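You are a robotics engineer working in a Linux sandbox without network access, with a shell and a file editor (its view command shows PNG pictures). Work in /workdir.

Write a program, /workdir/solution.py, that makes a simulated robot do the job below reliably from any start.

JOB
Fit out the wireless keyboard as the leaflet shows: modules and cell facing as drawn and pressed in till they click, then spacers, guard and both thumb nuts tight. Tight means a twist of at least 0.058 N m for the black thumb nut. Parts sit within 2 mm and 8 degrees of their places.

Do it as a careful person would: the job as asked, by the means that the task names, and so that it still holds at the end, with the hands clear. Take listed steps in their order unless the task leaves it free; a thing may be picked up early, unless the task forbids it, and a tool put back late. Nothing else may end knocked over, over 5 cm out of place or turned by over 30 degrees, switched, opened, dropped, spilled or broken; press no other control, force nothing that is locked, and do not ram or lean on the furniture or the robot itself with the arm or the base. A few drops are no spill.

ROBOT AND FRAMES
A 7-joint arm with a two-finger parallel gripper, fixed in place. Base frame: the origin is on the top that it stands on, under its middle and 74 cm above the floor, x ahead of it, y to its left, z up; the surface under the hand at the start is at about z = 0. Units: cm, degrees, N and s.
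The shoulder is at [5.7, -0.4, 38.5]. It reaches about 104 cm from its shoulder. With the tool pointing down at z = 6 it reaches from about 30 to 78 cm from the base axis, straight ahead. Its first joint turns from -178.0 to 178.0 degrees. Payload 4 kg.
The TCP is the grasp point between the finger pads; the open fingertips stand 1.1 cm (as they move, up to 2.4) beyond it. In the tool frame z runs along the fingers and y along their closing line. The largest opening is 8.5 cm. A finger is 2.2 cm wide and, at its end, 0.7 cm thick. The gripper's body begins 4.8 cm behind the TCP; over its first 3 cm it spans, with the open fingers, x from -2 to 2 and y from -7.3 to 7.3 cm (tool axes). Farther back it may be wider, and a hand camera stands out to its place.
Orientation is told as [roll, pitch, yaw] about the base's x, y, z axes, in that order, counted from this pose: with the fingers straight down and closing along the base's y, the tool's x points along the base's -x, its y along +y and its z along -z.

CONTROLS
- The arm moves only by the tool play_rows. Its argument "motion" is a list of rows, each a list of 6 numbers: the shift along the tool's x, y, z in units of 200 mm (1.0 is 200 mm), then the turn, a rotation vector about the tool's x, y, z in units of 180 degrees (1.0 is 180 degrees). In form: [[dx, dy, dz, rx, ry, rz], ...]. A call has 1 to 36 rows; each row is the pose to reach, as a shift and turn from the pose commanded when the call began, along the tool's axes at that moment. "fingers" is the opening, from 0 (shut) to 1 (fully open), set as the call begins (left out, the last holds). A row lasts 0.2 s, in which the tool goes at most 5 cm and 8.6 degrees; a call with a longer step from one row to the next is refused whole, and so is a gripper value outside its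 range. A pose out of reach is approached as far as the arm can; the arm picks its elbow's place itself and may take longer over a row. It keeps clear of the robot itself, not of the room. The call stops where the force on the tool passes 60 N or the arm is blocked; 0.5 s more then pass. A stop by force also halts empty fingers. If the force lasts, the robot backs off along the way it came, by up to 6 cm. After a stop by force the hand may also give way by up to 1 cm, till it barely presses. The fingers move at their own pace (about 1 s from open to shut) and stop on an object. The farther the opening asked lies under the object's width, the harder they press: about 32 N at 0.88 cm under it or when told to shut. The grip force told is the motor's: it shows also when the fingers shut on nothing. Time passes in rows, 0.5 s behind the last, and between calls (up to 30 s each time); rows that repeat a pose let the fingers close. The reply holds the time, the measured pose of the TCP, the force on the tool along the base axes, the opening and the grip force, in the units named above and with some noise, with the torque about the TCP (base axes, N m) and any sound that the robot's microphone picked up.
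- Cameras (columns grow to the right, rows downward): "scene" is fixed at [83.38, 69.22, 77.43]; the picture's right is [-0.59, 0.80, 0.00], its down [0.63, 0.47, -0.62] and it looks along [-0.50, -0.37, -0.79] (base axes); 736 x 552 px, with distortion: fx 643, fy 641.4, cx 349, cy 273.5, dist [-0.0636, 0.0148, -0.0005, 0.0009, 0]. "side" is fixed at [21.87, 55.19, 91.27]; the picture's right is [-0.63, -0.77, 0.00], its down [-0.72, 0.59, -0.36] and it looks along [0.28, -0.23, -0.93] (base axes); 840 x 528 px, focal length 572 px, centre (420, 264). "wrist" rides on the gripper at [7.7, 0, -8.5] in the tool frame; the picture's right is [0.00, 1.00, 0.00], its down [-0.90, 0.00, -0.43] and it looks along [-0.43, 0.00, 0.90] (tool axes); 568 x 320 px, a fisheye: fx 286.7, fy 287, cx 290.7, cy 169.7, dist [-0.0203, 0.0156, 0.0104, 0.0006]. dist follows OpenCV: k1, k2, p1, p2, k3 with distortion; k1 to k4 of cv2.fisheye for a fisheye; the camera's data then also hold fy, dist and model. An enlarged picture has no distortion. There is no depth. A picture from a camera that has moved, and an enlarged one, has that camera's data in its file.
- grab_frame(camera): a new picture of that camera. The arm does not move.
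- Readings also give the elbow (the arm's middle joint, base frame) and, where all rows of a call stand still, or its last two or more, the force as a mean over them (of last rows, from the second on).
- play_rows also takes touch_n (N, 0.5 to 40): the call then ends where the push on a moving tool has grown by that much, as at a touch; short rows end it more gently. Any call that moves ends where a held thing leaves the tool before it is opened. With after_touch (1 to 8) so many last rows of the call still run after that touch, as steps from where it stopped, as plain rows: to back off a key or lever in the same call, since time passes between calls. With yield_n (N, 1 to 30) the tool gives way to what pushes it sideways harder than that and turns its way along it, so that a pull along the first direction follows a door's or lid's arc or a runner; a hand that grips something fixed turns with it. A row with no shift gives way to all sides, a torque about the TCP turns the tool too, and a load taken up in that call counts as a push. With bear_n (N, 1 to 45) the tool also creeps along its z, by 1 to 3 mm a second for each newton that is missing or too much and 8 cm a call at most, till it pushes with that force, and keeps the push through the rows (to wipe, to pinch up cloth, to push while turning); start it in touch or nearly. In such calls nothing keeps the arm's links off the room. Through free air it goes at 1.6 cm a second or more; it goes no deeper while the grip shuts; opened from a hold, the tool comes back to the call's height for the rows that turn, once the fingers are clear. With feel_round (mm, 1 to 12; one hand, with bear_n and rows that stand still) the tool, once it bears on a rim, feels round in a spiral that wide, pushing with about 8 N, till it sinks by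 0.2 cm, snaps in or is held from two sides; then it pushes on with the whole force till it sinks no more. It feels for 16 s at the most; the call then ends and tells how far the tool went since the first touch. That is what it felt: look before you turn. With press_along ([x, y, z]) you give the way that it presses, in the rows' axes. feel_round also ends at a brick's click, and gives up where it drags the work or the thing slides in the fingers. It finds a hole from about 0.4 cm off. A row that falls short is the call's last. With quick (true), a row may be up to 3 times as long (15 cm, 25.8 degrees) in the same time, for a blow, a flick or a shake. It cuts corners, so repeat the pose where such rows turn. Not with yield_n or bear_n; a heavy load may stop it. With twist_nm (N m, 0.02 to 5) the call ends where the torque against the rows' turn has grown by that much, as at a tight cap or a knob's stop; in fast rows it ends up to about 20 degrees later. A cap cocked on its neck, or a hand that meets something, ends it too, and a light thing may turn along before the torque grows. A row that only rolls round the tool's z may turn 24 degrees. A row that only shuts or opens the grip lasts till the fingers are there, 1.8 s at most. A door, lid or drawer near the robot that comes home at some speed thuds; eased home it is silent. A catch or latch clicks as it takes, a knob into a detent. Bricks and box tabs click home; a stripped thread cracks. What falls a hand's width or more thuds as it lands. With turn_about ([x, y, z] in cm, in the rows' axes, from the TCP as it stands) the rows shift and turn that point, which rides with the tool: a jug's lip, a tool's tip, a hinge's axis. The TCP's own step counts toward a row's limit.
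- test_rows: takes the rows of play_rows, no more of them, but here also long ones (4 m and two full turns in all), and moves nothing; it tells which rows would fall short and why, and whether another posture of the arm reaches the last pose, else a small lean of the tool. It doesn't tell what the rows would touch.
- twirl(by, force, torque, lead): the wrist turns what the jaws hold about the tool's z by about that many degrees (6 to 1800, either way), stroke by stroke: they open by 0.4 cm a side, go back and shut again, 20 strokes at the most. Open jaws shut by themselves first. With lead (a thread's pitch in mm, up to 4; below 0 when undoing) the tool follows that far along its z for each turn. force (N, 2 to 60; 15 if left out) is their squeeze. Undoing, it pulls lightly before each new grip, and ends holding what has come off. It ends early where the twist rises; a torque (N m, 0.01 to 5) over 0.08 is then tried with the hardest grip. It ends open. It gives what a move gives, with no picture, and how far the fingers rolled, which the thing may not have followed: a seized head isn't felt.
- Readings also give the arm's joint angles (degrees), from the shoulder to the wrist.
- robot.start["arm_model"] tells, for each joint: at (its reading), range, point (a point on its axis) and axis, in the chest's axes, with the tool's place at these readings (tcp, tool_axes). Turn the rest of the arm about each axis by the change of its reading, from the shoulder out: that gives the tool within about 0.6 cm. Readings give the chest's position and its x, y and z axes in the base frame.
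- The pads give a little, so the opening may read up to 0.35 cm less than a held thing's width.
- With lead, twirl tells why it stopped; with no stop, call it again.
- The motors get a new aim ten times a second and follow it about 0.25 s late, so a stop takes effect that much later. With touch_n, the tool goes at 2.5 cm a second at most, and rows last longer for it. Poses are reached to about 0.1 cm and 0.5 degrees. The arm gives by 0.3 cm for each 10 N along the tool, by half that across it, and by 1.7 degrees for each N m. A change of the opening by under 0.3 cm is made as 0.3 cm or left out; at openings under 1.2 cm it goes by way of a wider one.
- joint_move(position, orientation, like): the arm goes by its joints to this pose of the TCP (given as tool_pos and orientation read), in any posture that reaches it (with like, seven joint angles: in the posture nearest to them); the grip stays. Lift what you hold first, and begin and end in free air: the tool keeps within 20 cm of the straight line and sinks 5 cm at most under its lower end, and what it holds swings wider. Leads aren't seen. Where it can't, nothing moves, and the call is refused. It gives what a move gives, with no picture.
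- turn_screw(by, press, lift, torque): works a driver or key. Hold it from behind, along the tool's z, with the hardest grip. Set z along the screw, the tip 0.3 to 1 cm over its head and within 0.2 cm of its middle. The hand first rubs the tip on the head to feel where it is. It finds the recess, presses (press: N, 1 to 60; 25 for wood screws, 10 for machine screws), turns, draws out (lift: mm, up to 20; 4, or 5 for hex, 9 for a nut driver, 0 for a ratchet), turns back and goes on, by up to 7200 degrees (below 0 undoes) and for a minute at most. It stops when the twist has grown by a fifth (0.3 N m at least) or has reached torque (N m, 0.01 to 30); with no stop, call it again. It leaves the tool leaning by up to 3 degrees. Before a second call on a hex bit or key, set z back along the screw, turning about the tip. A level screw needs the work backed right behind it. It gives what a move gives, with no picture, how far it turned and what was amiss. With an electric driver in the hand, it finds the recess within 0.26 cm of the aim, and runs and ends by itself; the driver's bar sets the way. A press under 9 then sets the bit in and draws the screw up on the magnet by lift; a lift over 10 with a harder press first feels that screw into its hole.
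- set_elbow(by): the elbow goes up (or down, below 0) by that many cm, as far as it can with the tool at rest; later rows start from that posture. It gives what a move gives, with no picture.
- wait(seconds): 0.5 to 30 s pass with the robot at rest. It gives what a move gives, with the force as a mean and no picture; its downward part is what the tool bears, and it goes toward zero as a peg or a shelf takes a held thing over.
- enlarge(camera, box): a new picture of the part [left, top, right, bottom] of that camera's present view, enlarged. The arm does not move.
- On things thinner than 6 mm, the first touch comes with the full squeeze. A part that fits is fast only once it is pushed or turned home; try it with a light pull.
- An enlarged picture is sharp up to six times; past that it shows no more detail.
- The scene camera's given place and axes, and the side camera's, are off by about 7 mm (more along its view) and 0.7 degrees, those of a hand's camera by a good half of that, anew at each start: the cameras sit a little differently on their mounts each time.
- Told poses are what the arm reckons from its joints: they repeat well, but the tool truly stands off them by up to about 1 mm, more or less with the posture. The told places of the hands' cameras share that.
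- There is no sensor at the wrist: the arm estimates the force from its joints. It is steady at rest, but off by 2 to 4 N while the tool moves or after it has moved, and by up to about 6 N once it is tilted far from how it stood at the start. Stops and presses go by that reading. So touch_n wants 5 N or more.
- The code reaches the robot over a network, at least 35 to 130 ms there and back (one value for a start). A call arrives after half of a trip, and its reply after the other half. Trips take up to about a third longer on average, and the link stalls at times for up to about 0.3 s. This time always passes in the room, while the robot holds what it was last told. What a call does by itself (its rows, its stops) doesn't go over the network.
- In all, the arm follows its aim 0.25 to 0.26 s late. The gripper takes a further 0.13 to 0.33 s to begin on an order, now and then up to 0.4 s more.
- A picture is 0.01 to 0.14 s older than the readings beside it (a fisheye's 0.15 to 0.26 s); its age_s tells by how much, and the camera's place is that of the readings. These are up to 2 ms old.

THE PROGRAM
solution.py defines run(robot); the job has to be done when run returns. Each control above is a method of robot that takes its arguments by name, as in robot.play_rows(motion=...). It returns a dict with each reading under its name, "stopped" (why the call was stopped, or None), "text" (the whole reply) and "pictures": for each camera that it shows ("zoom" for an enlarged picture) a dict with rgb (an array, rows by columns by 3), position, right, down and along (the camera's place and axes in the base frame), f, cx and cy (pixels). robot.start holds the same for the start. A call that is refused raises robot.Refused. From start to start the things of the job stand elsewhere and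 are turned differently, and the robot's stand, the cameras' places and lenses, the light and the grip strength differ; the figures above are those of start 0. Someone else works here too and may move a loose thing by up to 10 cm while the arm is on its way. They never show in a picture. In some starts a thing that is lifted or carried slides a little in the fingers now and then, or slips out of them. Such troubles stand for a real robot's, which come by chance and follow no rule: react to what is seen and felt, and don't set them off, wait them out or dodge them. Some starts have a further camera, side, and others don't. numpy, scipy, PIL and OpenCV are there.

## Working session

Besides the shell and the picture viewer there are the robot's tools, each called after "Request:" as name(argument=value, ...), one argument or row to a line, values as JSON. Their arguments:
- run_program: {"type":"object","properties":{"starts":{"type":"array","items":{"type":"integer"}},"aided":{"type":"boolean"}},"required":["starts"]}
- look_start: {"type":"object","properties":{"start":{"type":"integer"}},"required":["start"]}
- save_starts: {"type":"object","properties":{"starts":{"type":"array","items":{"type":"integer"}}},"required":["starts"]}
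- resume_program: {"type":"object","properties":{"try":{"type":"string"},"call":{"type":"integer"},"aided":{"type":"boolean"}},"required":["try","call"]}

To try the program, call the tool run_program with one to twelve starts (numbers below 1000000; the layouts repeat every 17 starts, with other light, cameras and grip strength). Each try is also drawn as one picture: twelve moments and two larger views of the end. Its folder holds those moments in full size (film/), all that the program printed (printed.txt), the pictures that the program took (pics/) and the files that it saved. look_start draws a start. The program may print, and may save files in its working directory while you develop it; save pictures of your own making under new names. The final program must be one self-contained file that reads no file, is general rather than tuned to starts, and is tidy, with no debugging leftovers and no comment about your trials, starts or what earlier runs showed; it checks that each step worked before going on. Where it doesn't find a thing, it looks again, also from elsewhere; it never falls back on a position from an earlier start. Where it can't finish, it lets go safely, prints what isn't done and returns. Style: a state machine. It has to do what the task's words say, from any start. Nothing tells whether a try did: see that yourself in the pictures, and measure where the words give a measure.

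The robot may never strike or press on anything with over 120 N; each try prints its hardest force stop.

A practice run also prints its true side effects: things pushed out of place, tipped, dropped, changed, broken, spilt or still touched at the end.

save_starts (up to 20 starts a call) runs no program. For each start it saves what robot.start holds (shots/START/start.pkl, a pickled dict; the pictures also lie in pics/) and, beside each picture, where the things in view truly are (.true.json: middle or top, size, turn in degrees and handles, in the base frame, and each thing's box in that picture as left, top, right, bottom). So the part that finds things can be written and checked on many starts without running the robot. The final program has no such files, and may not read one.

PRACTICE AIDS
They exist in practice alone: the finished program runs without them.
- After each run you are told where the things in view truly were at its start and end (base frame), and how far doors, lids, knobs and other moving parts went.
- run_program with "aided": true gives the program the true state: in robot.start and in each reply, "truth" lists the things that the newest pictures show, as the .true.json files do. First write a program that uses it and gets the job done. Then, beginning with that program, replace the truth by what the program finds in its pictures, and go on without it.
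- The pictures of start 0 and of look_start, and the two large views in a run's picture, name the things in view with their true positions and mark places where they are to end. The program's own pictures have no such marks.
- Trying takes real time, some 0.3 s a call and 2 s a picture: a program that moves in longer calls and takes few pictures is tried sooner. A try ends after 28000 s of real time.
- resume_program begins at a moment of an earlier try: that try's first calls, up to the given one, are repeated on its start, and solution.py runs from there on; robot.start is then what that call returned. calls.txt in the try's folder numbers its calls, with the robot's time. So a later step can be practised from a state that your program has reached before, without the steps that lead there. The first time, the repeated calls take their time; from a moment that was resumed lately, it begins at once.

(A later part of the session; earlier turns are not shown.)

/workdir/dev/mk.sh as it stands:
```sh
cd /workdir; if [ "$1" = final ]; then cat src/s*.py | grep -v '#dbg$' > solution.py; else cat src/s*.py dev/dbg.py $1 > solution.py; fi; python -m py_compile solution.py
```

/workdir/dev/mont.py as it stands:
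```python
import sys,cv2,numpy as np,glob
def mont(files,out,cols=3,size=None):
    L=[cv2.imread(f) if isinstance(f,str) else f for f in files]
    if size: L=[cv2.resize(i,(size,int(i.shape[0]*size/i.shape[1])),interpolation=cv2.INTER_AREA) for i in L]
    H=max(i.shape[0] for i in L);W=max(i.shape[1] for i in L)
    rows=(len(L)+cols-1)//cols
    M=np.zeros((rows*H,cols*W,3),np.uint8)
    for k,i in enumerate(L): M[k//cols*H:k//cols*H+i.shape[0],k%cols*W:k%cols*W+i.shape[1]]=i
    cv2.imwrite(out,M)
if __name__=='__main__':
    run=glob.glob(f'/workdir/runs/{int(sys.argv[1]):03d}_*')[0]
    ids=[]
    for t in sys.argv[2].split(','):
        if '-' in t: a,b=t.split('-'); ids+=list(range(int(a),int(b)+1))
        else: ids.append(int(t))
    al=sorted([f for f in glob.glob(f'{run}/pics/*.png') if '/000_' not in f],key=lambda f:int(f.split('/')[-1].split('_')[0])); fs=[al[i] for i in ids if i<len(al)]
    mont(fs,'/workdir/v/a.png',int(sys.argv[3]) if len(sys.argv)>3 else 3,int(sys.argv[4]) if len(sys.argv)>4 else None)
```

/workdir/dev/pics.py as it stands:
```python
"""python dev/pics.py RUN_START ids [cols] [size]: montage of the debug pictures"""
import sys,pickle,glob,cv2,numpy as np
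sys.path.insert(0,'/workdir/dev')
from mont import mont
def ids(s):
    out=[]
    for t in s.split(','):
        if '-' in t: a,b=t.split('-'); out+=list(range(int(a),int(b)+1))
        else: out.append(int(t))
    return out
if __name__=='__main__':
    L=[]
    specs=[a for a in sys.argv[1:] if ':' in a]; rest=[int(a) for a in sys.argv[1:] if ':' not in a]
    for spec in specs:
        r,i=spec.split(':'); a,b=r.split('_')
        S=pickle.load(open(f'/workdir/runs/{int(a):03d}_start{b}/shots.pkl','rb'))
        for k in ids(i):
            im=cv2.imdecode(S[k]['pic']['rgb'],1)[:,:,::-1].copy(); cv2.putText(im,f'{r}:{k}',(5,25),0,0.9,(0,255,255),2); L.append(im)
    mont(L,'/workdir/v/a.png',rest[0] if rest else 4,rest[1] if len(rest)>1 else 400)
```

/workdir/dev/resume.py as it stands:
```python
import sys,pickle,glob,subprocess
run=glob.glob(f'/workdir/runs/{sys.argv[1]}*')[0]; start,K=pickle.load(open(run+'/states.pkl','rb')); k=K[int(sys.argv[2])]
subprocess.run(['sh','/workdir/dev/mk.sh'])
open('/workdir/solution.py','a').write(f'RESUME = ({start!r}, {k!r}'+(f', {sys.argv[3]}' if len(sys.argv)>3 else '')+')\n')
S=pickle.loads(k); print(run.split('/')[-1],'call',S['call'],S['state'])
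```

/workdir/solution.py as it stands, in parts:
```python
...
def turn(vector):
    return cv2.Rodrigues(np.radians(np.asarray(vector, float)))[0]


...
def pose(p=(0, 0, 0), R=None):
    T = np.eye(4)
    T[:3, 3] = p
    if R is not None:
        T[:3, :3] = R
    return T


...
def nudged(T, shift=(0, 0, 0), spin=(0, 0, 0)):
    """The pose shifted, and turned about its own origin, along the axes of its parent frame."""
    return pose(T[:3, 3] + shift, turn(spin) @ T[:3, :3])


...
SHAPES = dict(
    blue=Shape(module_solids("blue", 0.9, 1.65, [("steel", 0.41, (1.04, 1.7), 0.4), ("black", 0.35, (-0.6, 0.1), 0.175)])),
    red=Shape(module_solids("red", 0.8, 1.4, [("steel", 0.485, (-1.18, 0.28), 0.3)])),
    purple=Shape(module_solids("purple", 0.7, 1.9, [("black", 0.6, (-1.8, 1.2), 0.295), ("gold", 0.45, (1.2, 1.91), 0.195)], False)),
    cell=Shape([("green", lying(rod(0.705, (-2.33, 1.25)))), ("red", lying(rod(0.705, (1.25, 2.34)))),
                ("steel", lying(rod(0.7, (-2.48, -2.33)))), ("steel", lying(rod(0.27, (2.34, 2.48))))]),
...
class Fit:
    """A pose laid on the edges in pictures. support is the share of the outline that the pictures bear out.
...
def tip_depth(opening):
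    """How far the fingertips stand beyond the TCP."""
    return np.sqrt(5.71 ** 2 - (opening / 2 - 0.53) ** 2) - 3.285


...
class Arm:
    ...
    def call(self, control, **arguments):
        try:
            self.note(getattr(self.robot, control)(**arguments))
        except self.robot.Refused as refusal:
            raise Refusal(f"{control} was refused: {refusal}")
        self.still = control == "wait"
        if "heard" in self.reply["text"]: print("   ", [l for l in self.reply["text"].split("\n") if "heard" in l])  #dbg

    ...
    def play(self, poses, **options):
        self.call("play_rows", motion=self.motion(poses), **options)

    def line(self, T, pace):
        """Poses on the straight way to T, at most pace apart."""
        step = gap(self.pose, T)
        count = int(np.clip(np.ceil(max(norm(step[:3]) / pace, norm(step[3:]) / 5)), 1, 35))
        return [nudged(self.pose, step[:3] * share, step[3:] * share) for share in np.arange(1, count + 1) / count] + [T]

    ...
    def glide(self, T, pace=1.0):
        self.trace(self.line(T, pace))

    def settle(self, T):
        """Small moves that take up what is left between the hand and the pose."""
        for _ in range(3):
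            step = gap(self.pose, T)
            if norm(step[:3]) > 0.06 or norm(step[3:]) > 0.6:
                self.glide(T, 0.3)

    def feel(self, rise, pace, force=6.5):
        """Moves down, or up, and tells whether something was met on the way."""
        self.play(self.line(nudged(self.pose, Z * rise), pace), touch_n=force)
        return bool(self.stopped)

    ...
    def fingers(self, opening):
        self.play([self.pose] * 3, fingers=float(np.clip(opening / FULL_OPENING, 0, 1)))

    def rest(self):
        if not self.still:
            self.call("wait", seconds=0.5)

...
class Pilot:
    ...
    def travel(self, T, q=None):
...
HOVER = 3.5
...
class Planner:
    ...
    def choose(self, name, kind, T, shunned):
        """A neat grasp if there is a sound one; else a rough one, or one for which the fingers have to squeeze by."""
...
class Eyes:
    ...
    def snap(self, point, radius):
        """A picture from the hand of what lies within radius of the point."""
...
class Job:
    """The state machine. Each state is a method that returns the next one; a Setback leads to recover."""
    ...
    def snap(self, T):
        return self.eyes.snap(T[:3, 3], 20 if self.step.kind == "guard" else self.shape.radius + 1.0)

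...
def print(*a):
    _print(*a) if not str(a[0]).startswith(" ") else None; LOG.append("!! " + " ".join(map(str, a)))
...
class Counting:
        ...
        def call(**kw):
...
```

```bash
cd /workdir; cut -c1-210 runs/042_start102/log.txt | head -150
```

```text
   == [0] call 418 line_up guard t=722
!! line_up: the guard has left the fingers
   == [1] call 419 recover guard t=723
   == [2] call 423 locate guard t=730 (pic 0) (pic 1) (pic 2)
   examine guard: credit 14.38 support 0.63 tilt 159 yaw 172 [45.23 28.59  2.5 ] 2
   == [3] call 432 pick guard t=743
   grasp width 5.4 open 6.5 lean 21 work 0.0 cost 0.47 (pic 3)
   hover support 0.66 [-0.    0.01  0.02 -0.08  0.07 -0.27]
   shut 0.0 34.4
!! pick: the fingers did not close on the guard as planned
   == [4] call 446 recover guard t=776
   == [5] call 447 locate guard t=779 (pic 4) (pic 5) (pic 6)
   examine guard: credit 20.56 support 0.72 tilt 21 yaw 174 [45.3  28.86  2.67] 1
   == [6] call 456 pick guard t=795
   grasp width 5.4 open 6.5 lean 21 work 0.0 cost 0.42 (pic 7)
   hover support 0.70 [-0.05 -0.03  0.02 -0.01 -0.07 -0.01]
   shut 0.0 34.0
!! pick: the fingers did not close on the guard as planned
   == [7] call 467 recover guard t=821
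   == [8] call 468 locate guard t=824 (pic 8) (pic 9) (pic 10)
   examine guard: credit 28.12 support 0.85 tilt 157 yaw 176 [45.42 29.09  2.67] 1
   == [9] call 477 pick guard t=842
   grasp width 5.4 open 6.5 lean 23 work 0.0 cost 1.03 (pic 11)
   hover support 0.77 [-0.03 -0.    0.    0.02 -0.2  -0.13]
   shut 0.0 34.0
!! pick: the fingers did not close on the guard as planned
   == [10] call 490 recover guard t=869
   == [11] call 491 locate guard t=872 (pic 12) (pic 13) (pic 14)
   examine guard: credit 17.61 support 0.60 tilt 25 yaw -4 [45.4  29.79  2.72] 2
   == [12] call 500 pick guard t=888
   grasp width 6.8 open 7.9 lean 23 work 9.0 cost 9.89 (pic 15)
   hover support 0.68 [-0.03 -0.05  0.01  0.   -0.08  0.04]
   shut 1.07 43.7
!! pick: the guard has left the fingers
   == [13] call 513 recover guard t=921
   == [14] call 515 lay_down guard t=926
   test 28 every row is in reach
   lay work 1.0 then 0.14 lean 33 [20.    0.5   2.41] 1 (pic 16)
   held support 0.07 [ 0.07 -0.07 -0.   -0.   -0.84  0.02]
   touched 1.13
   == [15] call 525 locate guard t=949 (pic 17) (pic 18) (pic 19)
   examine guard: credit 25.43 support 0.83 tilt 17 yaw 148 [25.51 34.92  1.98] 2
   == [16] call 534 pick guard t=966
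   grasp width 7.2 open 8.3 lean 0 work 9.0 cost 9.77 (pic 20)
   hover support 0.89 [-0.   -0.01 -0.01  0.08  0.1  -0.  ]
   floor felt; spare 0.10 growth 0.40 change -0.00
   shut 1.07 37.6
!! pick: the guard has left the fingers
   == [17] call 544 recover guard t=995
   == [18] call 546 lay_down guard t=1000
   lay work 1.0 then 0.19 lean 8 [20.    0.    3.09] 1 (pic 21)
   held support 0.04 [ 0.12  0.07  0.    0.    1.63 -0.  ]
   == [19] call 554 locate guard t=1014 (pic 22) (pic 23) (pic 24)
   examine guard: credit -0.10 support 0.15 tilt 116 yaw -1 [17.19 36.26  6.01] 2 (pic 25) (pic 26) (pic 27) (pic 28) (pic 29)
   examine guard: credit -0.00 support 0.00 tilt 115 yaw -142 [16.51 22.95 16.58] 3 (pic 30) (pic 31) (pic 32)
   examine guard: credit -0.05 support 0.01 tilt 90 yaw 172 [19.68 13.25 13.53] 3 (pic 33) (pic 34) (pic 35)
   examine guard: credit -0.00 support 0.00 tilt 114 yaw -164 [24.33 28.09 17.21] 3 (pic 36) (pic 37) (pic 38) (pic 39) (pic 40)
   examine guard: credit -0.00 support 0.00 tilt 90 yaw 33 [24.32 12.3  12.57] 3 (pic 41) (pic 42) (pic 43)
   examine guard: credit -0.90 support 0.25 tilt 53 yaw -178 [42.56 18.6   3.84] 3 (pic 44) (pic 45) (pic 46)
   examine guard: credit -0.55 support 0.51 tilt 47 yaw -176 [42.52 17.97  2.36] 3 (pic 47) (pic 48) (pic 49)
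   examine guard: credit -0.74 support 0.20 tilt 90 yaw 178 [42.5  21.62  3.46] 2 (pic 50) (pic 51) (pic 52) (pic 53) (pic 54)
   examine guard: credit 0.27 support 0.14 tilt 90 yaw 176 [66.56 57.05  9.71] 3 (pic 55) (pic 56) (pic 57)
   examine guard: credit 2.21 support 0.59 tilt 32 yaw 180 [66.51 59.04  1.31] 3 (pic 58) (pic 59) (pic 60)
   examine guard: credit -0.00 support 0.00 tilt 90 yaw -174 [75.72 20.02 13.27] 3 (pic 61) (pic 62) (pic 63)
   examine guard: credit -0.00 support 0.00 tilt 90 yaw -162 [81.43 37.57 16.38] 3 (pic 64) (pic 65) (pic 66) (pic 67) (pic 68)
   examine guard: credit 0.68 support 0.39 tilt 91 yaw 0 [52.   56.87  2.39] 3 (pic 69) (pic 70) (pic 71)
   examine guard: credit -0.23 support 0.15 tilt 99 yaw -11 [17.04 38.98 10.42] 3 (pic 72) (pic 73) (pic 74)
   examine guard: credit -0.02 support 0.01 tilt 120 yaw -157 [16.68 14.12  0.06] 2 (pic 75) (pic 76) (pic 77)
   examine guard: credit -0.02 support 0.15 tilt 73 yaw -13 [ 9.99 31.28 -6.28] 3 (pic 78) (pic 79) (pic 80) (pic 81) (pic 82)
   examine guard: credit 1.69 support 0.11 tilt 180 yaw -1 [47.71 70.49 -6.51] 3 (pic 83) (pic 84) (pic 85)
   examine guard: credit 1.66 support 0.10 tilt 180 yaw -2 [48.39 70.7  -7.01] 3 (pic 86) (pic 87) (pic 88)
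   examine guard: credit 1.30 support 0.09 tilt 141 yaw 166 [49.06 77.02 -8.91] 3 (pic 89) (pic 90) (pic 91)
   examine guard: credit 1.70 support 0.08 tilt 140 yaw 170 [ 42.36  74.9  -12.46] 3 (pic 92) (pic 93) (pic 94) (pic 95) (pic 96)
   examine guard: credit 1.44 support 0.11 tilt 135 yaw -12 [58.58 74.2  -8.74] 3 (pic 97) (pic 98) (pic 99)
   examine guard: credit 0.97 support 0.07 tilt 144 yaw 177 [ 62.99  76.22 -12.78] 3 (pic 100) (pic 101) (pic 102)
   examine guard: credit 0.95 support 0.06 tilt 149 yaw -8 [ 65.38  80.55 -15.36] 3 (pic 103) (pic 104) (pic 105)
   examine guard: credit 1.19 support 0.08 tilt 160 yaw -3 [ 69.73  78.84 -17.27] 3
!!     joint_move was refused: it found no way there; nothing moved
!!     joint_move was refused: it found no way there; nothing moved
!!     joint_move was refused: it found no way there; nothing moved
!!     joint_move was refused: it found no way there; nothing moved
!!     joint_move was refused: it found no way there; nothing moved
!!     joint_move was refused: it found no way there; nothing moved
!!     joint_move was refused: it found no way there; nothing moved
!!     joint_move was refused: it found no way there; nothing moved
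!!     joint_move was refused: it found no way there; nothing moved
!!     joint_move was refused: it found no way there; nothing moved
!!     joint_move was refused: it found no way there; nothing moved
!!     joint_move was refused: it found no way there; nothing moved
!!     joint_move was refused: it found no way there; nothing moved
!!     joint_move was refused: it found no way there; nothing moved
!!     joint_move was refused: it found no way there; nothing moved
!!     joint_move was refused: it found no way there; nothing moved
!!     joint_move was refused: it found no way there; nothing moved
!!     joint_move was refused: it found no way there; nothing moved
!!     joint_move was refused: it found no way there; nothing moved
!!     joint_move was refused: it found no way there; nothing moved
!!     joint_move was refused: it found no way there; nothing moved
!!     joint_move was refused: it found no way there; nothing moved
!!     joint_move was refused: it found no way there; nothing moved
!!     joint_move was refused: it found no way there; nothing moved
!!     joint_move was refused: it found no way there; nothing moved
!!     joint_move was refused: it found no way there; nothing moved
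!!     joint_move was refused: it found no way there; nothing moved
!!     joint_move was refused: it found no way there; nothing moved
!!     joint_move was refused: it found no way there; nothing moved
!!     joint_move was refused: it found no way there; nothing moved
!!     joint_move was refused: it found no way there; nothing moved
!!     joint_move was refused: it found no way there; nothing moved
!!     joint_move was refused: it found no way there; nothing moved
!!     joint_move was refused: it found no way there; nothing moved
!!     joint_move was refused: it found no way there; nothing moved
!!     joint_move was refused: it found no way there; nothing moved
!!     joint_move was refused: it found no way there; nothing moved
!!     joint_move was refused: it found no way there; nothing moved
!!     joint_move was refused: it found no way there; nothing moved
!!     joint_move was refused: it found no way there; nothing moved
!!     joint_move was refused: it found no way there; nothing moved
!!     joint_move was refused: it found no way there; nothing moved
!!     joint_move was refused: it found no way there; nothing moved
!!     joint_move was refused: it found no way there; nothing moved
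!!     joint_move was refused: it found no way there; nothing moved
!!     joint_move was refused: it found no way there; nothing moved
!!     joint_move was refused: it found no way there; nothing moved
!!     joint_move was refused: it found no way there; nothing moved
!!     joint_move was refused: it found no way there; nothing moved
!!     joint_move was refused: it found no way there; nothing moved
!!     joint_move was refused: it found no way there; nothing moved
!!     joint_move was refused: it found no way there; nothing moved
!!     joint_move was refused: it found no way there; nothing moved
!!     joint_move was refused: it found no way there; nothing moved
!!     joint_move was refused: it found no way there; nothing moved
!!     joint_move was refused: it found no way there; nothing moved
!!     joint_move was refused: it found no way there; nothing moved
!!     joint_move was refused: it found no way there; nothing moved
!!     joint_move was refused: it found no way there; nothing moved
!!     joint_move was refused: it found no way there; nothing moved
!!     joint_move was refused: it found no way there; nothing moved
!!     joint_move was refused: it found no way there; nothing moved
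!!     joint_move was refused: it found no way there; nothing moved
!!     joint_move was refused: it found no way there; nothing moved
!!     joint_move was refused: it found no way there; nothing moved
!!     joint_move was refused: it found no way there; nothing moved
!!     joint_move was refused: it found no way there; nothing moved
!!     joint_move was refused: it found no way there; nothing moved
!!     joint_move was refused: it found no way there; nothing moved
!!     joint_move was refused: it found no way there; nothing moved
!!     joint_move was refused: it found no way there; nothing moved
!!     joint_move was refused: it found no way there; nothing moved
!!     joint_move was refused: it found no way there; nothing moved
```

```bash
cd /workdir; grep -v "found no way" runs/042_start102/log.txt | cut -c1-190 | sed -n '78,400p' | grep -v "examine guard: credit -\?[0-2]\.[0-9]" | head -90; grep -c "found no way" runs/042_start102/log.txt; python dev/pics.py 42_102:3,7,11,15,16,17,20,21,22,23,25,26 4 450
```

```text
!! locate: the force on the tool passed its limit at 60 N (the readings are from after the stop); the commanded pose is now the measured one
   == [20] call 1101 recover guard t=2719
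   == [21] call 1101 locate guard t=2719 (pic 106) (pic 107) (pic 108)
!! locate: the arm was blocked (hand on something outside); the commanded pose is now the measured one
   == [22] call 1443 recover guard t=3724
   == [23] call 1443 locate guard t=3724 (pic 109) (pic 110) (pic 111)
   examine guard: credit 24.68 support 0.77 tilt 7 yaw -27 [22.87 31.37  1.86] 2
   == [24] call 1452 pick guard t=3737
   grasp width 5.4 open 6.5 lean 7 work 0.0 cost 0.21 (pic 112)
   hover support 0.78 [-0.01  0.01  0.01  0.07 -0.04 -0.05]
   shut 5.4 42.2 (pic 113)
   held support 0.76 [ 0.02  0.01 -0.03 -0.01  0.14 -0.07]
   == [25] call 1464 bring guard t=3770
   == [26] call 1466 line_up guard t=3774 (pic 114)
   held support 0.59 [ 0.01  0.   -0.02 -0.   -0.14 -0.03] (pic 115)
   held support 0.59 [-0.01 -0.   -0.    0.01  0.07  0.04] (pic 116)
   keyboard support 0.45 [0.04 0.1  0.  ] [ 0.06  0.06  0.    0.   -0.02 -0.  ]
   == [27] call 1476 set_down guard t=3784
   touch True landing 0 [0.07 0.06 0.04 0.04 0.06 0.11]
   == [28] call 1480 check guard t=3792 (pic 117)
   stands support 0.81 [-0.01  0.04 -0.   -0.25 -0.07  0.12]
   == [29] call 1482 end_step guard t=3793
   == [30] call 1482 begin_step left thumb nut t=3793
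   == [31] call 1482 pick left thumb nut t=3793
   grasp width 1.6 open 2.7 lean 0 work 0.0 cost 0.01 (pic 118)
   hover support 0.09 [ 0.01  0.02  0.   -0.    0.   -0.01]
!! pick: the left thumb nut is not where it was
   == [32] call 1487 recover left thumb nut t=3800
   == [33] call 1488 locate left thumb nut t=3804 (pic 119) (pic 120)
   examine left thumb nut: credit 0.65 support 0.68 tilt 90 yaw -171 [31.58 36.51  1.82] 1
   == [34] call 1494 pick left thumb nut t=3810
   grasp width 1.6 open 2.2 lean 35 work 1.0 cost 3.13 (pic 121)
   hover support 0.52 [ 0.03 -0.02  0.    0.03  0.    0.12]
   floor felt; spare 0.09 growth 0.02 change -0.03
   shut 1.55 43.4 (pic 122)
   held support 0.50 [-0.    0.06 -0.02  0.    3.18 -0.23]
   == [35] call 1507 lay_down left thumb nut t=3835
   lay work 1.0 then 0.02 lean 52 [13.5  -5.    1.88] 1 (pic 123)
   held support 0.68 [ 0.02  0.   -0.04 -0.02 -1.31 -0.21]
   == [36] call 1515 locate left thumb nut t=3854 (pic 124) (pic 125)
   examine left thumb nut: credit 1.18 support 0.76 tilt 0 yaw -53 [31.6  38.22  1.91] 1
   == [37] call 1524 pick left thumb nut t=3867
   grasp width 1.6 open 2.7 lean 0 work 0.0 cost 0.01 (pic 126)
   hover support 0.64 [ 0.02 -0.    0.    0.01  0.05  0.32]
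   shut 1.6 43.3 (pic 127)
   held support 0.65 [-0.01 -0.   -0.   -0.11 -1.28 -0.17]
   == [38] call 1534 bring left thumb nut t=3884
   == [39] call 1536 line_up left thumb nut t=3889 (pic 128)
   held support 0.48 [-0.08 -0.    0.01  0.12 -0.95  0.03] (pic 129)
   held support 0.63 [ 0.2  -0.   -0.24  0.24  3.17  0.06] (pic 130)
   keyboard support 0.42 [0.08 0.11 0.  ] [ 0.1   0.06  0.    0.   -0.   -0.01]
   == [40] call 1544 set_down left thumb nut t=3898
   touch True landing 0.42 [ 0.04  0.01  0.55 -0.3   0.04 -0.08]
   felt round [ 0.07 -0.01  0.45] went since the first touch: [0.02, -0.02, -0.09]
chest position: [0.01, -0.01, 38.47]
chest axes: [[1.0, 0.0, 0.0001], [0.0, 1.0, 0.0001], [-0.0001, -0.0001, 1.0]]
stops so far: 2, the hardest at 60 N
   == [41] call 1546 tighten left thumb nut t=3917
   twirl 720.0 None 7.36
   twirl 720.0 None 7.08
   twirl 720.0 None 6.93
   twirl 22.0 the twist at the wrist rose to the torque asked for 6.95
   twirl 2.0 the twist at the wrist rose to the torque asked for 6.95
   == [42] call 1552 check left thumb nut t=4122 (pic 131)
   stands support 0.66 [-0.   -0.03  0.01 -0.02  0.19  0.75]
   == [43] call 1554 end_step left thumb nut t=4123
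   == [44] call 1554 begin_step right thumb nut t=4123
   == [45] call 1554 pick right thumb nut t=4123
   grasp width 1.6 open 2.7 lean 0 work 0.0 cost 0.01 (pic 132)
   hover support 0.62 [ 0.01 -0.02  0.    0.03 -0.03 -0.03]
   shut 1.55 44.1 (pic 133)
   held support 0.69 [ 0.22  0.04 -0.23  0.14  1.55  0.22]
   == [46] call 1565 bring right thumb nut t=4140
   == [47] call 1565 lay_down right thumb nut t=4140
   lay work 1.0 then 0.01 lean 2 [23.5  -8.    1.88] 1 (pic 134)
   held support 0.69 [-0.01 -0.    0.01 -0.03 -0.42  0.1 ]
   == [48] call 1573 locate right thumb nut t=4154 (pic 135) (pic 136)
   examine right thumb nut: credit 1.81 support 0.75 tilt 0 yaw -122 [21.4  41.34  1.9 ] 1
   == [49] call 1579 pick right thumb nut t=4160
   grasp width 1.6 open 2.7 lean 0 work 0.0 cost 0.01 (pic 137)
   hover support 0.68 [ 0.02  0.    0.   -0.01 -0.   -0.23]
   shut 1.55 43.7 (pic 138)
   held support 0.66 [-0.03 -0.02 -0.02  0.09 -1.11  0.13]
   == [50] call 1589 bring right thumb nut t=4176
!! bring: stopped in row 5: the held thing left the tool; the commanded pose is now the measured one
   == [51] call 1591 recover right thumb nut t=4179
   == [52] call 1595 locate right thumb nut t=4186 (pic 139) (pic 140)
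   examine right thumb nut: credit -0.10 support 0.05 tilt 60 yaw -78 [28.1  36.95  1.84] 2 (pic 141) (pic 142) (pic 143) (pic 144)
   examine right thumb nut: credit 1.68 support 0.78 tilt 0 yaw 43 [24.14 38.73  1.91] 1
   == [53] call 1613 pick right thumb nut t=4209
317
```

View /workdir/v/a.png

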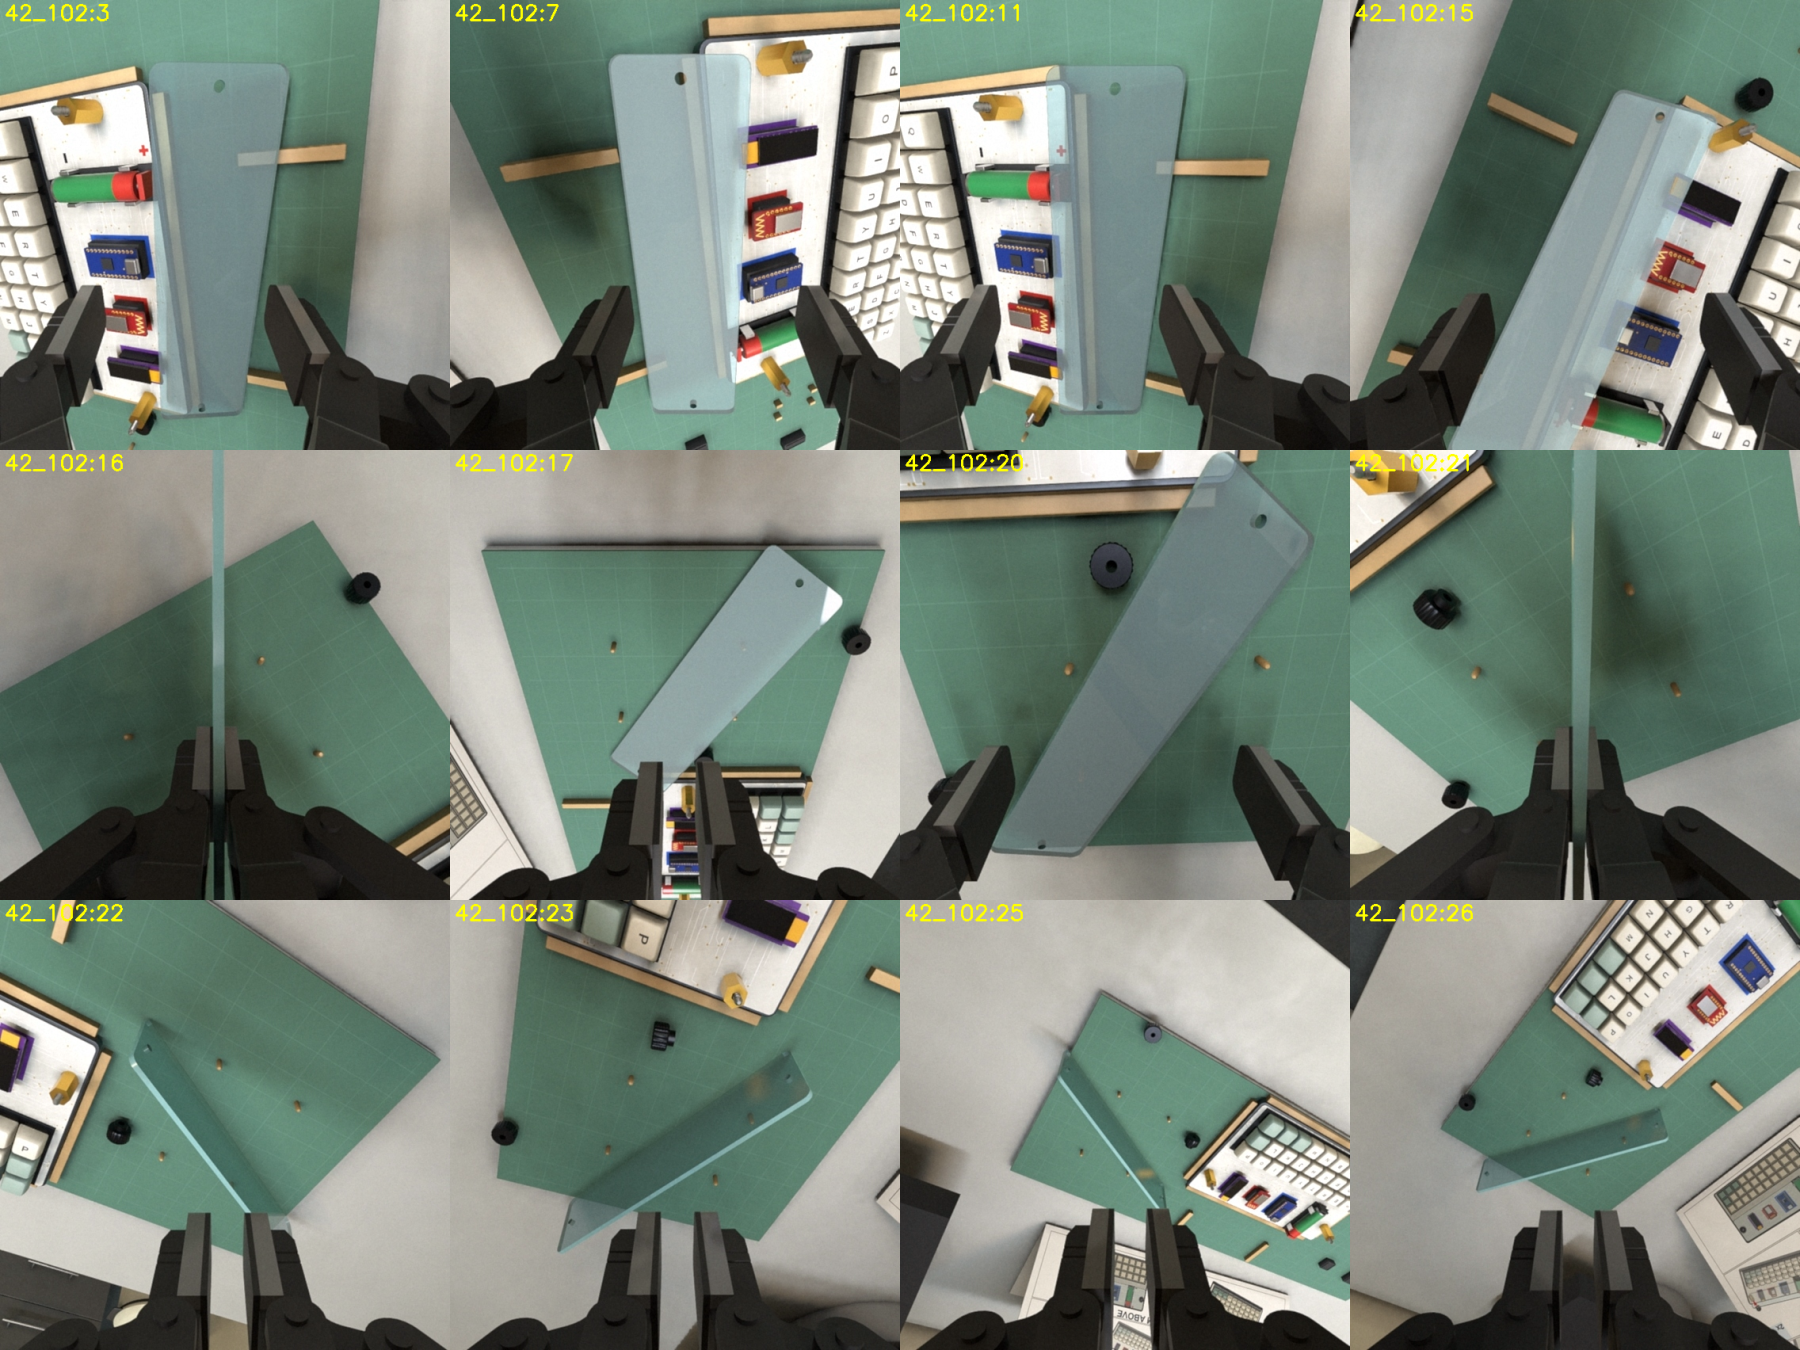

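```bash
cd /workdir; grep -n "force on the tool passed\|blocked" runs/042_start102/trace.txt | cut -c1-260; n=$(grep -n "force on the tool passed" runs/042_start102/trace.txt | head -1 | cut -d: -f1); grep -n "joint_move" runs/042_start102/trace.txt | awk -F: -v n=$n '$1<n+3' | cut -c1-140 | sed -n '75,110p'; echo ...; sed -n "$((n-6)),$((n+6))p" runs/042_start102/trace.txt | cut -c1-170; ls runs/042_start102 runs/042_start102/film
```

```text
595:1101 t=2719.2 joint_move 0  {} -> [81.62, -22.33, 47.59] [-36.3, 47.6, 70.5] F[1.2, 5.9, 3.4] M[-0.08, 0.32, -0.32] o=0.97 the force on the tool passed its limit at 60 N (the readings are from after the stop); the commanded pose is now the measured one 
936:1443 t=3724.0 joint_move 0  {} -> [-22.36, 51.8, 33.03] [-30.9, 36.6, -30.3] F[13.9, -2.4, -6.2] M[0.13, 0.16, -0.13] o=0.97 the arm was blocked (hand on something outside); the commanded pose is now the measured one 
234:705 t=1391.4 joint_move 0  {} -> [7.04, 47.89, 15.88] [-0.1, 50.1, 140.0] F[0.8, 0.7, -0.5] M[0.04, 0.15, -0.09] o=1.01  
236:708 t=1405.4 joint_move 0  {} -> [24.91, 26.35, 14.87] [0.2, 49.9, 80.0] F[1.9, 2.0, 2.2] M[0.04, 0.26, -0.2] o=1.01  
238:711 t=1414.6 joint_move 0  {} -> [30.43, 14.25, 17.88] [0.2, -14.8, -180.0] F[0.8, -0.3, -0.1] M[0.0, 0.18, -0.04] o=1.01  
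240:714 t=1417.8 joint_move 0  {} -> [28.56, 19.16, 17.82] [0.0, -15.0, -139.9] F[1.3, -1.1, 1.2] M[0.15, 0.21, -0.04] o=1.01  
242:717 t=1428.9 joint_move 0  {} -> [21.54, 41.92, 17.81] [0.1, -14.9, -140.1] F[0.9, -0.9, 1.1] M[0.06, 0.01, -0.1] o=1.01  
244:720 t=1433.3 joint_move 0  {} -> [21.61, 32.07, 17.84] [0.1, -14.8, 140.0] F[0.1, 1.2, 0.7] M[-0.08, -0.07, 0.01] o=1.01  
246:723 t=1440.0 joint_move 0  {} -> [6.34, 44.88, 14.84] [-0.1, 49.8, 139.9] F[0.2, -0.4, 1.2] M[0.19, 0.22, 0.07] o=1.01  
248:726 t=1455.0 joint_move 0  {} -> [28.48, 55.16, 23.11] [-0.2, 50.0, 179.8] F[1.1, 1.5, 1.1] M[-0.08, 0.32, -0.21] o=1.01  
250:729 t=1460.8 joint_move 0  {} -> [42.82, 42.43, 25.42] [0.0, -15.0, 80.1] F[-0.9, 0.9, 0.8] M[-0.16, -0.18, -0.06] o=1.01  
252:732 t=1465.6 joint_move 0  {} -> [42.27, 57.56, 17.8] [0.0, -15.0, 79.8] F[-0.3, -1.3, 1.1] M[0.2, 0.07, -0.16] o=1.01  
254:735 t=1471.3 joint_move 0  {} -> [31.25, 65.12, 14.82] [0.0, 50.0, 179.9] F[1.0, 0.1, 2.7] M[0.03, 0.53, 0.1] o=1.01  
256:738 t=1477.1 joint_move 0  {} -> [47.43, 58.51, 17.89] [0.0, -14.9, 120.1] F[1.4, -0.7, 1.1] M[0.07, 0.38, -0.14] o=1.01  
258:741 t=1490.7 joint_move 0  {} -> [46.13, 58.77, 17.85] [0.0, -14.9, 120.1] F[2.1, 0.4, -0.3] M[-0.04, 0.29, -0.05] o=1.01  
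260:744 t=1496.5 joint_move 0  {} -> [30.0, 65.43, 14.89] [-0.2, 49.8, 179.8] F[0.7, 0.6, 2.4] M[-0.16, 0.45, -0.04] o=1.01  
262:747 t=1501.9 joint_move 0  {} -> [41.02, 57.86, 17.84] [0.3, -15.1, 79.9] F[-1.0, -1.4, -0.9] M[0.07, -0.17, -0.1] o=1.01  
264:750 t=1516.3 joint_move 0  {} -> [46.98, 56.94, 17.88] [0.1, -15.0, 79.9] F[-0.8, -0.9, 1.0] M[0.19, 0.01, -0.05] o=1.01  
266:753 t=1522.7 joint_move 0  {} -> [35.95, 64.47, 14.86] [0.0, 50.0, 179.8] F[-0.4, 0.0, 2.7] M[-0.11, 0.32, -0.08] o=1.01  
268:756 t=1528.5 joint_move 0  {} -> [22.14, 65.49, 7.89] [-13.3, 18.2, -147.5] F[-0.9, -0.4, -0.1] M[0.18, -0.13, -0.21] o=1.01  
269:757 t=1532.7 joint_move 0  {} -> [38.87, 56.49, 18.93] [-0.4, 50.1, -140.4] F[1.4, 1.8, -0.2] M[-0.17, 0.14, 0.07] o=1.01  
270:758 t=1533.8 joint_move 0  {} -> [38.9, 56.52, 14.85] [0.4, 49.9, -139.8] F[0.9, -0.9, 2.6] M[-0.02, 0.46, 0.24] o=1.01  
272:761 t=1547.4 joint_move 0  {} -> [27.1, 52.2, 14.89] [-0.1, 50.0, -139.9] F[0.4, -0.6, 0.2] M[0.08, 0.2, 0.09] o=1.01  
274:764 t=1555.2 joint_move 0  {} -> [40.45, 53.54, 17.93] [-0.2, -15.2, 120.0] F[1.6, 0.6, 0.9] M[-0.09, 0.37, -0.13] o=1.01  
276:767 t=1558.5 joint_move 0  {} -> [39.27, 59.21, 19.2] [0.1, 0.2, 159.8] F[1.7, 0.5, 1.3] M[-0.11, 0.21, -0.03] o=1.01  
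278:770 t=1574.5 joint_move 0  {} -> [64.87, 40.37, 25.41] [0.1, -14.9, 79.9] F[0.5, 0.7, 0.7] M[-0.03, 0.27, -0.05] o=1.01  
280:773 t=1579.9 joint_move 0  {} -> [51.44, 58.86, 23.11] [-0.3, 50.0, 159.7] F[0.6, 0.3, 1.4] M[0.02, 0.26, -0.04] o=1.01  
282:776 t=1584.2 joint_move 0  {} -> [47.99, 61.21, 14.88] [0.1, 50.0, 180.0] F[0.0, 0.9, 1.9] M[-0.15, 0.19, -0.07] o=1.01  
284:779 t=1590.0 joint_move 0  {} -> [59.05, 53.57, 17.83] [0.1, -15.0, 80.0] F[1.4, 0.0, -0.9] M[-0.06, 0.15, -0.06] o=1.01  
286:782 t=1599.8 joint_move 0  {} -> [50.93, 53.19, 14.9] [-0.2, 49.8, -140.0] F[1.6, 0.0, 0.7] M[0.1, 0.34, 0.02] o=1.01  
288:785 t=1613.6 joint_move 0  {} -> [54.61, 55.44, 14.85] [-0.2, 49.7, -139.9] F[-0.1, 1.1, 0.7] M[-0.2, 0.03, -0.08] o=1.01  
290:788 t=1618.0 joint_move 0  {} -> [62.67, 53.88, 8.41] [-1.1, 33.9, -118.2] F[0.6, -0.1, 0.7] M[0.12, 0.09, -0.07] o=1.01  
291:789 t=1621.0 joint_move 0  {} -> [66.22, 51.19, 14.9] [-0.4, 50.0, -80.6] F[1.1, -1.1, -0.2] M[0.22, 0.16, -0.06] o=1.01  
293:792 t=1628.3 joint_move 0  {} -> [51.12, 52.54, 9.07] [0.6, 1.8, -130.7] F[1.0, -0.5, 0.7] M[0.08, 0.25, -0.21] o=1.01  
294:793 t=1634.2 joint_move 0  {} -> [46.18, 63.35, 25.09] [-0.4, 50.0, 179.8] F[1.3, 0.9, 0.4] M[0.01, 0.22, -0.09] o=1.01  
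296:796 t=1648.4 joint_move 0  {} -> [50.26, 66.84, 14.86] [-0.3, 50.0, 179.8] F[0.1, -0.8, 3.0] M[0.26, 0.31, 0.06] o=1.01  
298:799 t=1655.6 joint_move 0  {} -> [60.48, 54.7, 14.9] [0.3, 50.0, -99.9] F[1.4, -0.2, 1.1] M[0.02, 0.32, -0.12] o=1.01  
300:802 t=1664.7 joint_move 0  {} -> [53.16, 58.97, 14.91] [0.2, 50.1, -139.6] F[1.0, 0.1, 1.8] M[0.0, 0.26, 0.03] o=1.01  
...
1095 t=2697.0 joint_move 0  {} -> [29.24, 18.48, 14.21] [50.4, 13.5, 79.5] F[0.7, -0.9, 0.6] M[0.28, 0.21, -0.44] o=1.01  
1096 t=2701.1 joint_move 0  {} -> [68.49, 22.49, 71.33] [-56.3, 11.8, 81.6] F[0.5, 1.0, 1.6] M[-0.08, 0.2, 0.0] o=1.01  
1097 t=2705.5 joint_move 0  {} -> [13.39, 43.04, 12.34] [24.7, -10.2, 123.1] F[1.1, 0.3, 1.2] M[0.17, 0.24, -0.23] o=1.01  
1098 t=2709.6 joint_move 0  {} -> [6.47, 53.16, 39.12] [-0.1, 50.1, 179.8] F[0.7, -0.1, 1.1] M[0.12, 0.24, -0.03] o=1.01  
1099 t=2713.6 joint_move 0  {} -> [52.1, 62.29, 48.98] [0.0, 49.8, -179.9] F[-0.3, -0.5, 0.8] M[0.13, 0.21, 0.13] o=1.01  
1100 t=2716.9 joint_move 0  {} -> [82.59, 18.26, 48.45] [-21.6, 51.8, 116.0] F[-0.2, 2.1, 2.5] M[-0.04, 0.49, -0.02] o=1.01  
1101 t=2719.2 joint_move 0  {} -> [81.62, -22.33, 47.59] [-36.3, 47.6, 70.5] F[1.2, 5.9, 3.4] M[-0.08, 0.32, -0.32] o=0.97 the force on the tool passed its limit at 60 N 
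== [20] recover
== [21] locate
1102 t=2724.4 joint_move 0  {} -> [32.24, 30.6, 18.91] [0.0, -15.0, 159.9] F[0.9, 0.5, 0.8] M[0.04, 0.19, 0.09] o=1.01  
1103 t=2725.5 wait 0  {'seconds': 0.5} -> [32.23, 30.61, 18.91] [0.0, -15.0, 159.9] F[0.9, 0.5, 0.9] M[0.05, 0.19, 0.09] o=1.01  
1105 t=2728.9 joint_move 0  {} -> [28.84, 39.84, 18.91] [0.2, -15.1, -120.1] F[-0.5, 1.0, 1.9] M[-0.07, -0.03, 0.03] o=1.01  
1106 t=2730.1 wait 0  {'seconds': 0.5} -> [28.85, 39.83, 18.93] [0.2, -15.0, -120.2] F[-0.4, 1.0, 1.8] M[-0.07, -0.01, 0.03] o=1.01  
runs/042_start102:
calls.txt
film
film.png
log.txt
pics
printed.txt
shots.pkl
solution.py
states.pkl
trace.txt

runs/042_start102/film:
00_0s.png
01_84s.png
02_205s.png
03_402s.png
04_766s.png
05_1050s.png
06_1614s.png
07_2205s.png
08_2858s.png
09_3337s.png
10_3897s.png
11_4455s.png
```

View /workdir/runs/042_start102/film.png

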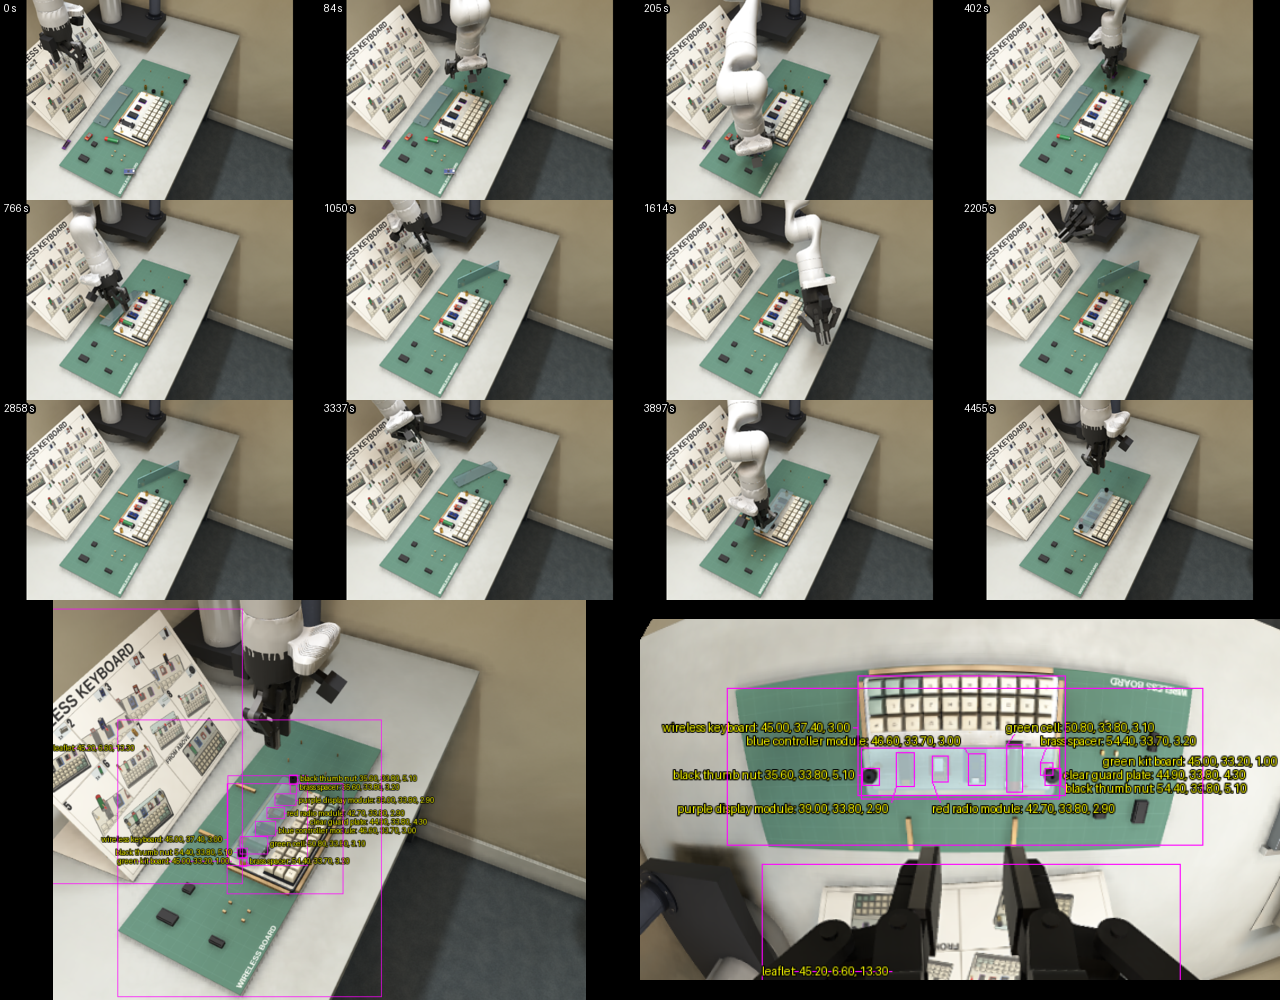

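```bash
cd /workdir; grep -n "pick guard" runs/041_start104/log.txt; cat > dev/x_guard.py <<'EOF'

def _experiment(self):
    arm=self.arm; T=self.room.things["guard"][1]
    grasp=self.planner.choose("guard","guard",T,[])
    arm.fingers(6.5); self.pilot.travel(nudged(T@grasp.grip,Z*HOVER),grasp.posture)
    R0=(T@grasp.grip)[:3,:3]
    for roll,bite in [(0,0.3),(0,0.2),(0,0.15),(0,0.1),(0,0.05),(5,0.3),(10,0.3),(15,0.3),(20,0.3),(25,0.3),(-10,0.2),(-15,0.2)]:
        T=Fit(SHAPES["guard"],T,[self.snap(T)],(20,14,10,6,4,3,2),(0.5,0.5,0.02,0.1,0.1,2)).pose
        R=R0@turn(X*roll); s,c=abs(np.sin(np.radians(roll))),np.cos(np.radians(roll)); width=5.4*c+0.3*s
        H=pose(T[:3,3]+R@np.array([1.4,0,2.7*s-0.15*c+bite-tip_depth(width)]),R)
        arm.glide(nudged(H,Z*HOVER),0.7); arm.fingers(width+0.8); arm.settle(nudged(H,Z*HOVER)); hit=arm.feel(0.15-HOVER,0.25); arm.glide(H,0.2); arm.settle(H)
        arm.fingers(0); a=arm.opening; f=arm.reply["force"]; b=None
        if a>4:
            arm.play(arm.line(nudged(arm.pose,Z*0.6),0.3)); arm.call("wait",seconds=8); b=arm.opening; self.snap(T); arm.play(arm.line(H,0.3))
        print(f"roll {roll} bite {bite} width {width:.2f}: hit {hit} shut {a} force {f} grip {arm.reply['grasp_force']} later {b}")
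        arm.fingers(6.5); arm.rest(); arm.glide(nudged(arm.pose,Z*HOVER),0.7); arm.glide(nudged(T@grasp.grip,Z*HOVER))
Job.pick=_experiment
EOF
k=$(grep "pick guard" runs/041_start104/log.txt | head -1 | sed 's/.*\[\([0-9]*\)\].*/\1/'); python dev/resume.py 041_start104 $k; cat dev/x_guard.py >> solution.py
```

```text
193:   == [65] call 449 pick guard t=774
041_start104 call 449 pick
```

Request:
resume_program(
  try="041_start104",
  call=449,
)

```text
start 104: the program ran to its end; ended at 8562 s after 2979 calls; force stops 1, the hardest at 60 N; side effects: wiring chart was pushed out of place; picture: runs/043_start104/film.png
truly, at the start (base frame, cm): clear guard plate middle [49.3, 14.4, 1.9], turned 45.0 degrees; brass spacer middle [56.1, 28.6, 0.5], turned 21.0 degrees; brass spacer middle [80.4, 17.6, 2.0], turned 76.0 degrees; blue controller module middle [38.3, -6.3, 1.6], turned 161.0 degrees; red radio module middle [52.7, -13.8, 0.6], turned 138.0 degrees; purple display module middle [44.6, -6.9, 1.6], turned 55.0 degrees; green cell middle [45.8, -0.8, 1.7], turned -146.0 degrees; black thumb nut middle [67.2, 31.1, 1.7], turned -34.0 degrees; black thumb nut middle [69.8, 25.0, 1.7], turned -58.0 degrees; leaflet middle [37.0, 27.3, 13.3], turned 43.0 degrees
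truly, at the end (base frame, cm): clear guard plate middle [50.5, 13.4, 3.7], turned 46.0 degrees; brass spacer middle [61.7, 15.3, 3.2], turned 166.0 degrees; brass spacer middle [48.7, 1.8, 3.2], turned 46.0 degrees; blue controller module middle [54.1, 7.4, 3.0], turned 46.0 degrees; red radio module middle [56.8, 10.2, 2.9], turned 45.0 degrees; purple display module middle [59.4, 12.8, 2.9], turned 46.0 degrees; green cell middle [51.2, 4.4, 3.1], turned 45.0 degrees; black thumb nut middle [66.5, 31.8, 1.7], turned -34.0 degrees; black thumb nut middle [69.1, 25.7, 1.7], turned -57.0 degrees; wireless keyboard middle [57.8, 6.0, 3.0], turned 46.0 degrees; green kit board middle [54.8, 9.0, 1.0], turned 46.0 degrees; leaflet middle [37.0, 27.3, 13.3], turned 43.0 degrees
roll 0 bite 0.3 width 5.40: hit False shut 5.39 force [-1.1, 2.2, 0.9] grip 32.3 later 5.39
roll 0 bite 0.2 width 5.40: hit False shut 0.0 force [-0.9, 1.4, 6.4] grip 22.9 later None
roll 0 bite 0.15 width 5.40: hit False shut 0.0 force [-1.7, 0.2, 7.1] grip 22.9 later None
roll 0 bite 0.1 width 5.40: hit False shut 0.0 force [-1.6, 2.7, 6.5] grip 23.4 later None
roll 0 bite 0.05 width 5.40: hit False shut 0.0 force [-2.2, 2.5, 6.3] grip 23.2 later None
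roll 5 bite 0.3 width 5.41: hit False shut 0.32 force [12.2, -14.4, -1.6] grip 28.5 later None
_experiment: the hand did not arrive
locate: the arm was blocked (hand on something outside); the commanded pose is now the measured one
locate: the arm was blocked; the commanded pose is now the measured one
locate: the arm was blocked; the commanded pose is now the measured one
locate: the arm was blocked; the commanded pose is now the measured one
locate: the force on the tool passed its limit at 60 N (the readings are from after the stop); the commanded pose is now the measured one
locate: the arm was blocked; the commanded pose is now the measured one
locate: the arm was blocked; the commanded pose is now the measured one
locate: the arm was blocked (hand on something outside); the commanded pose is now the measured one
locate: the guard was not found
Not done: guard, left thumb nut, right thumb nut
```

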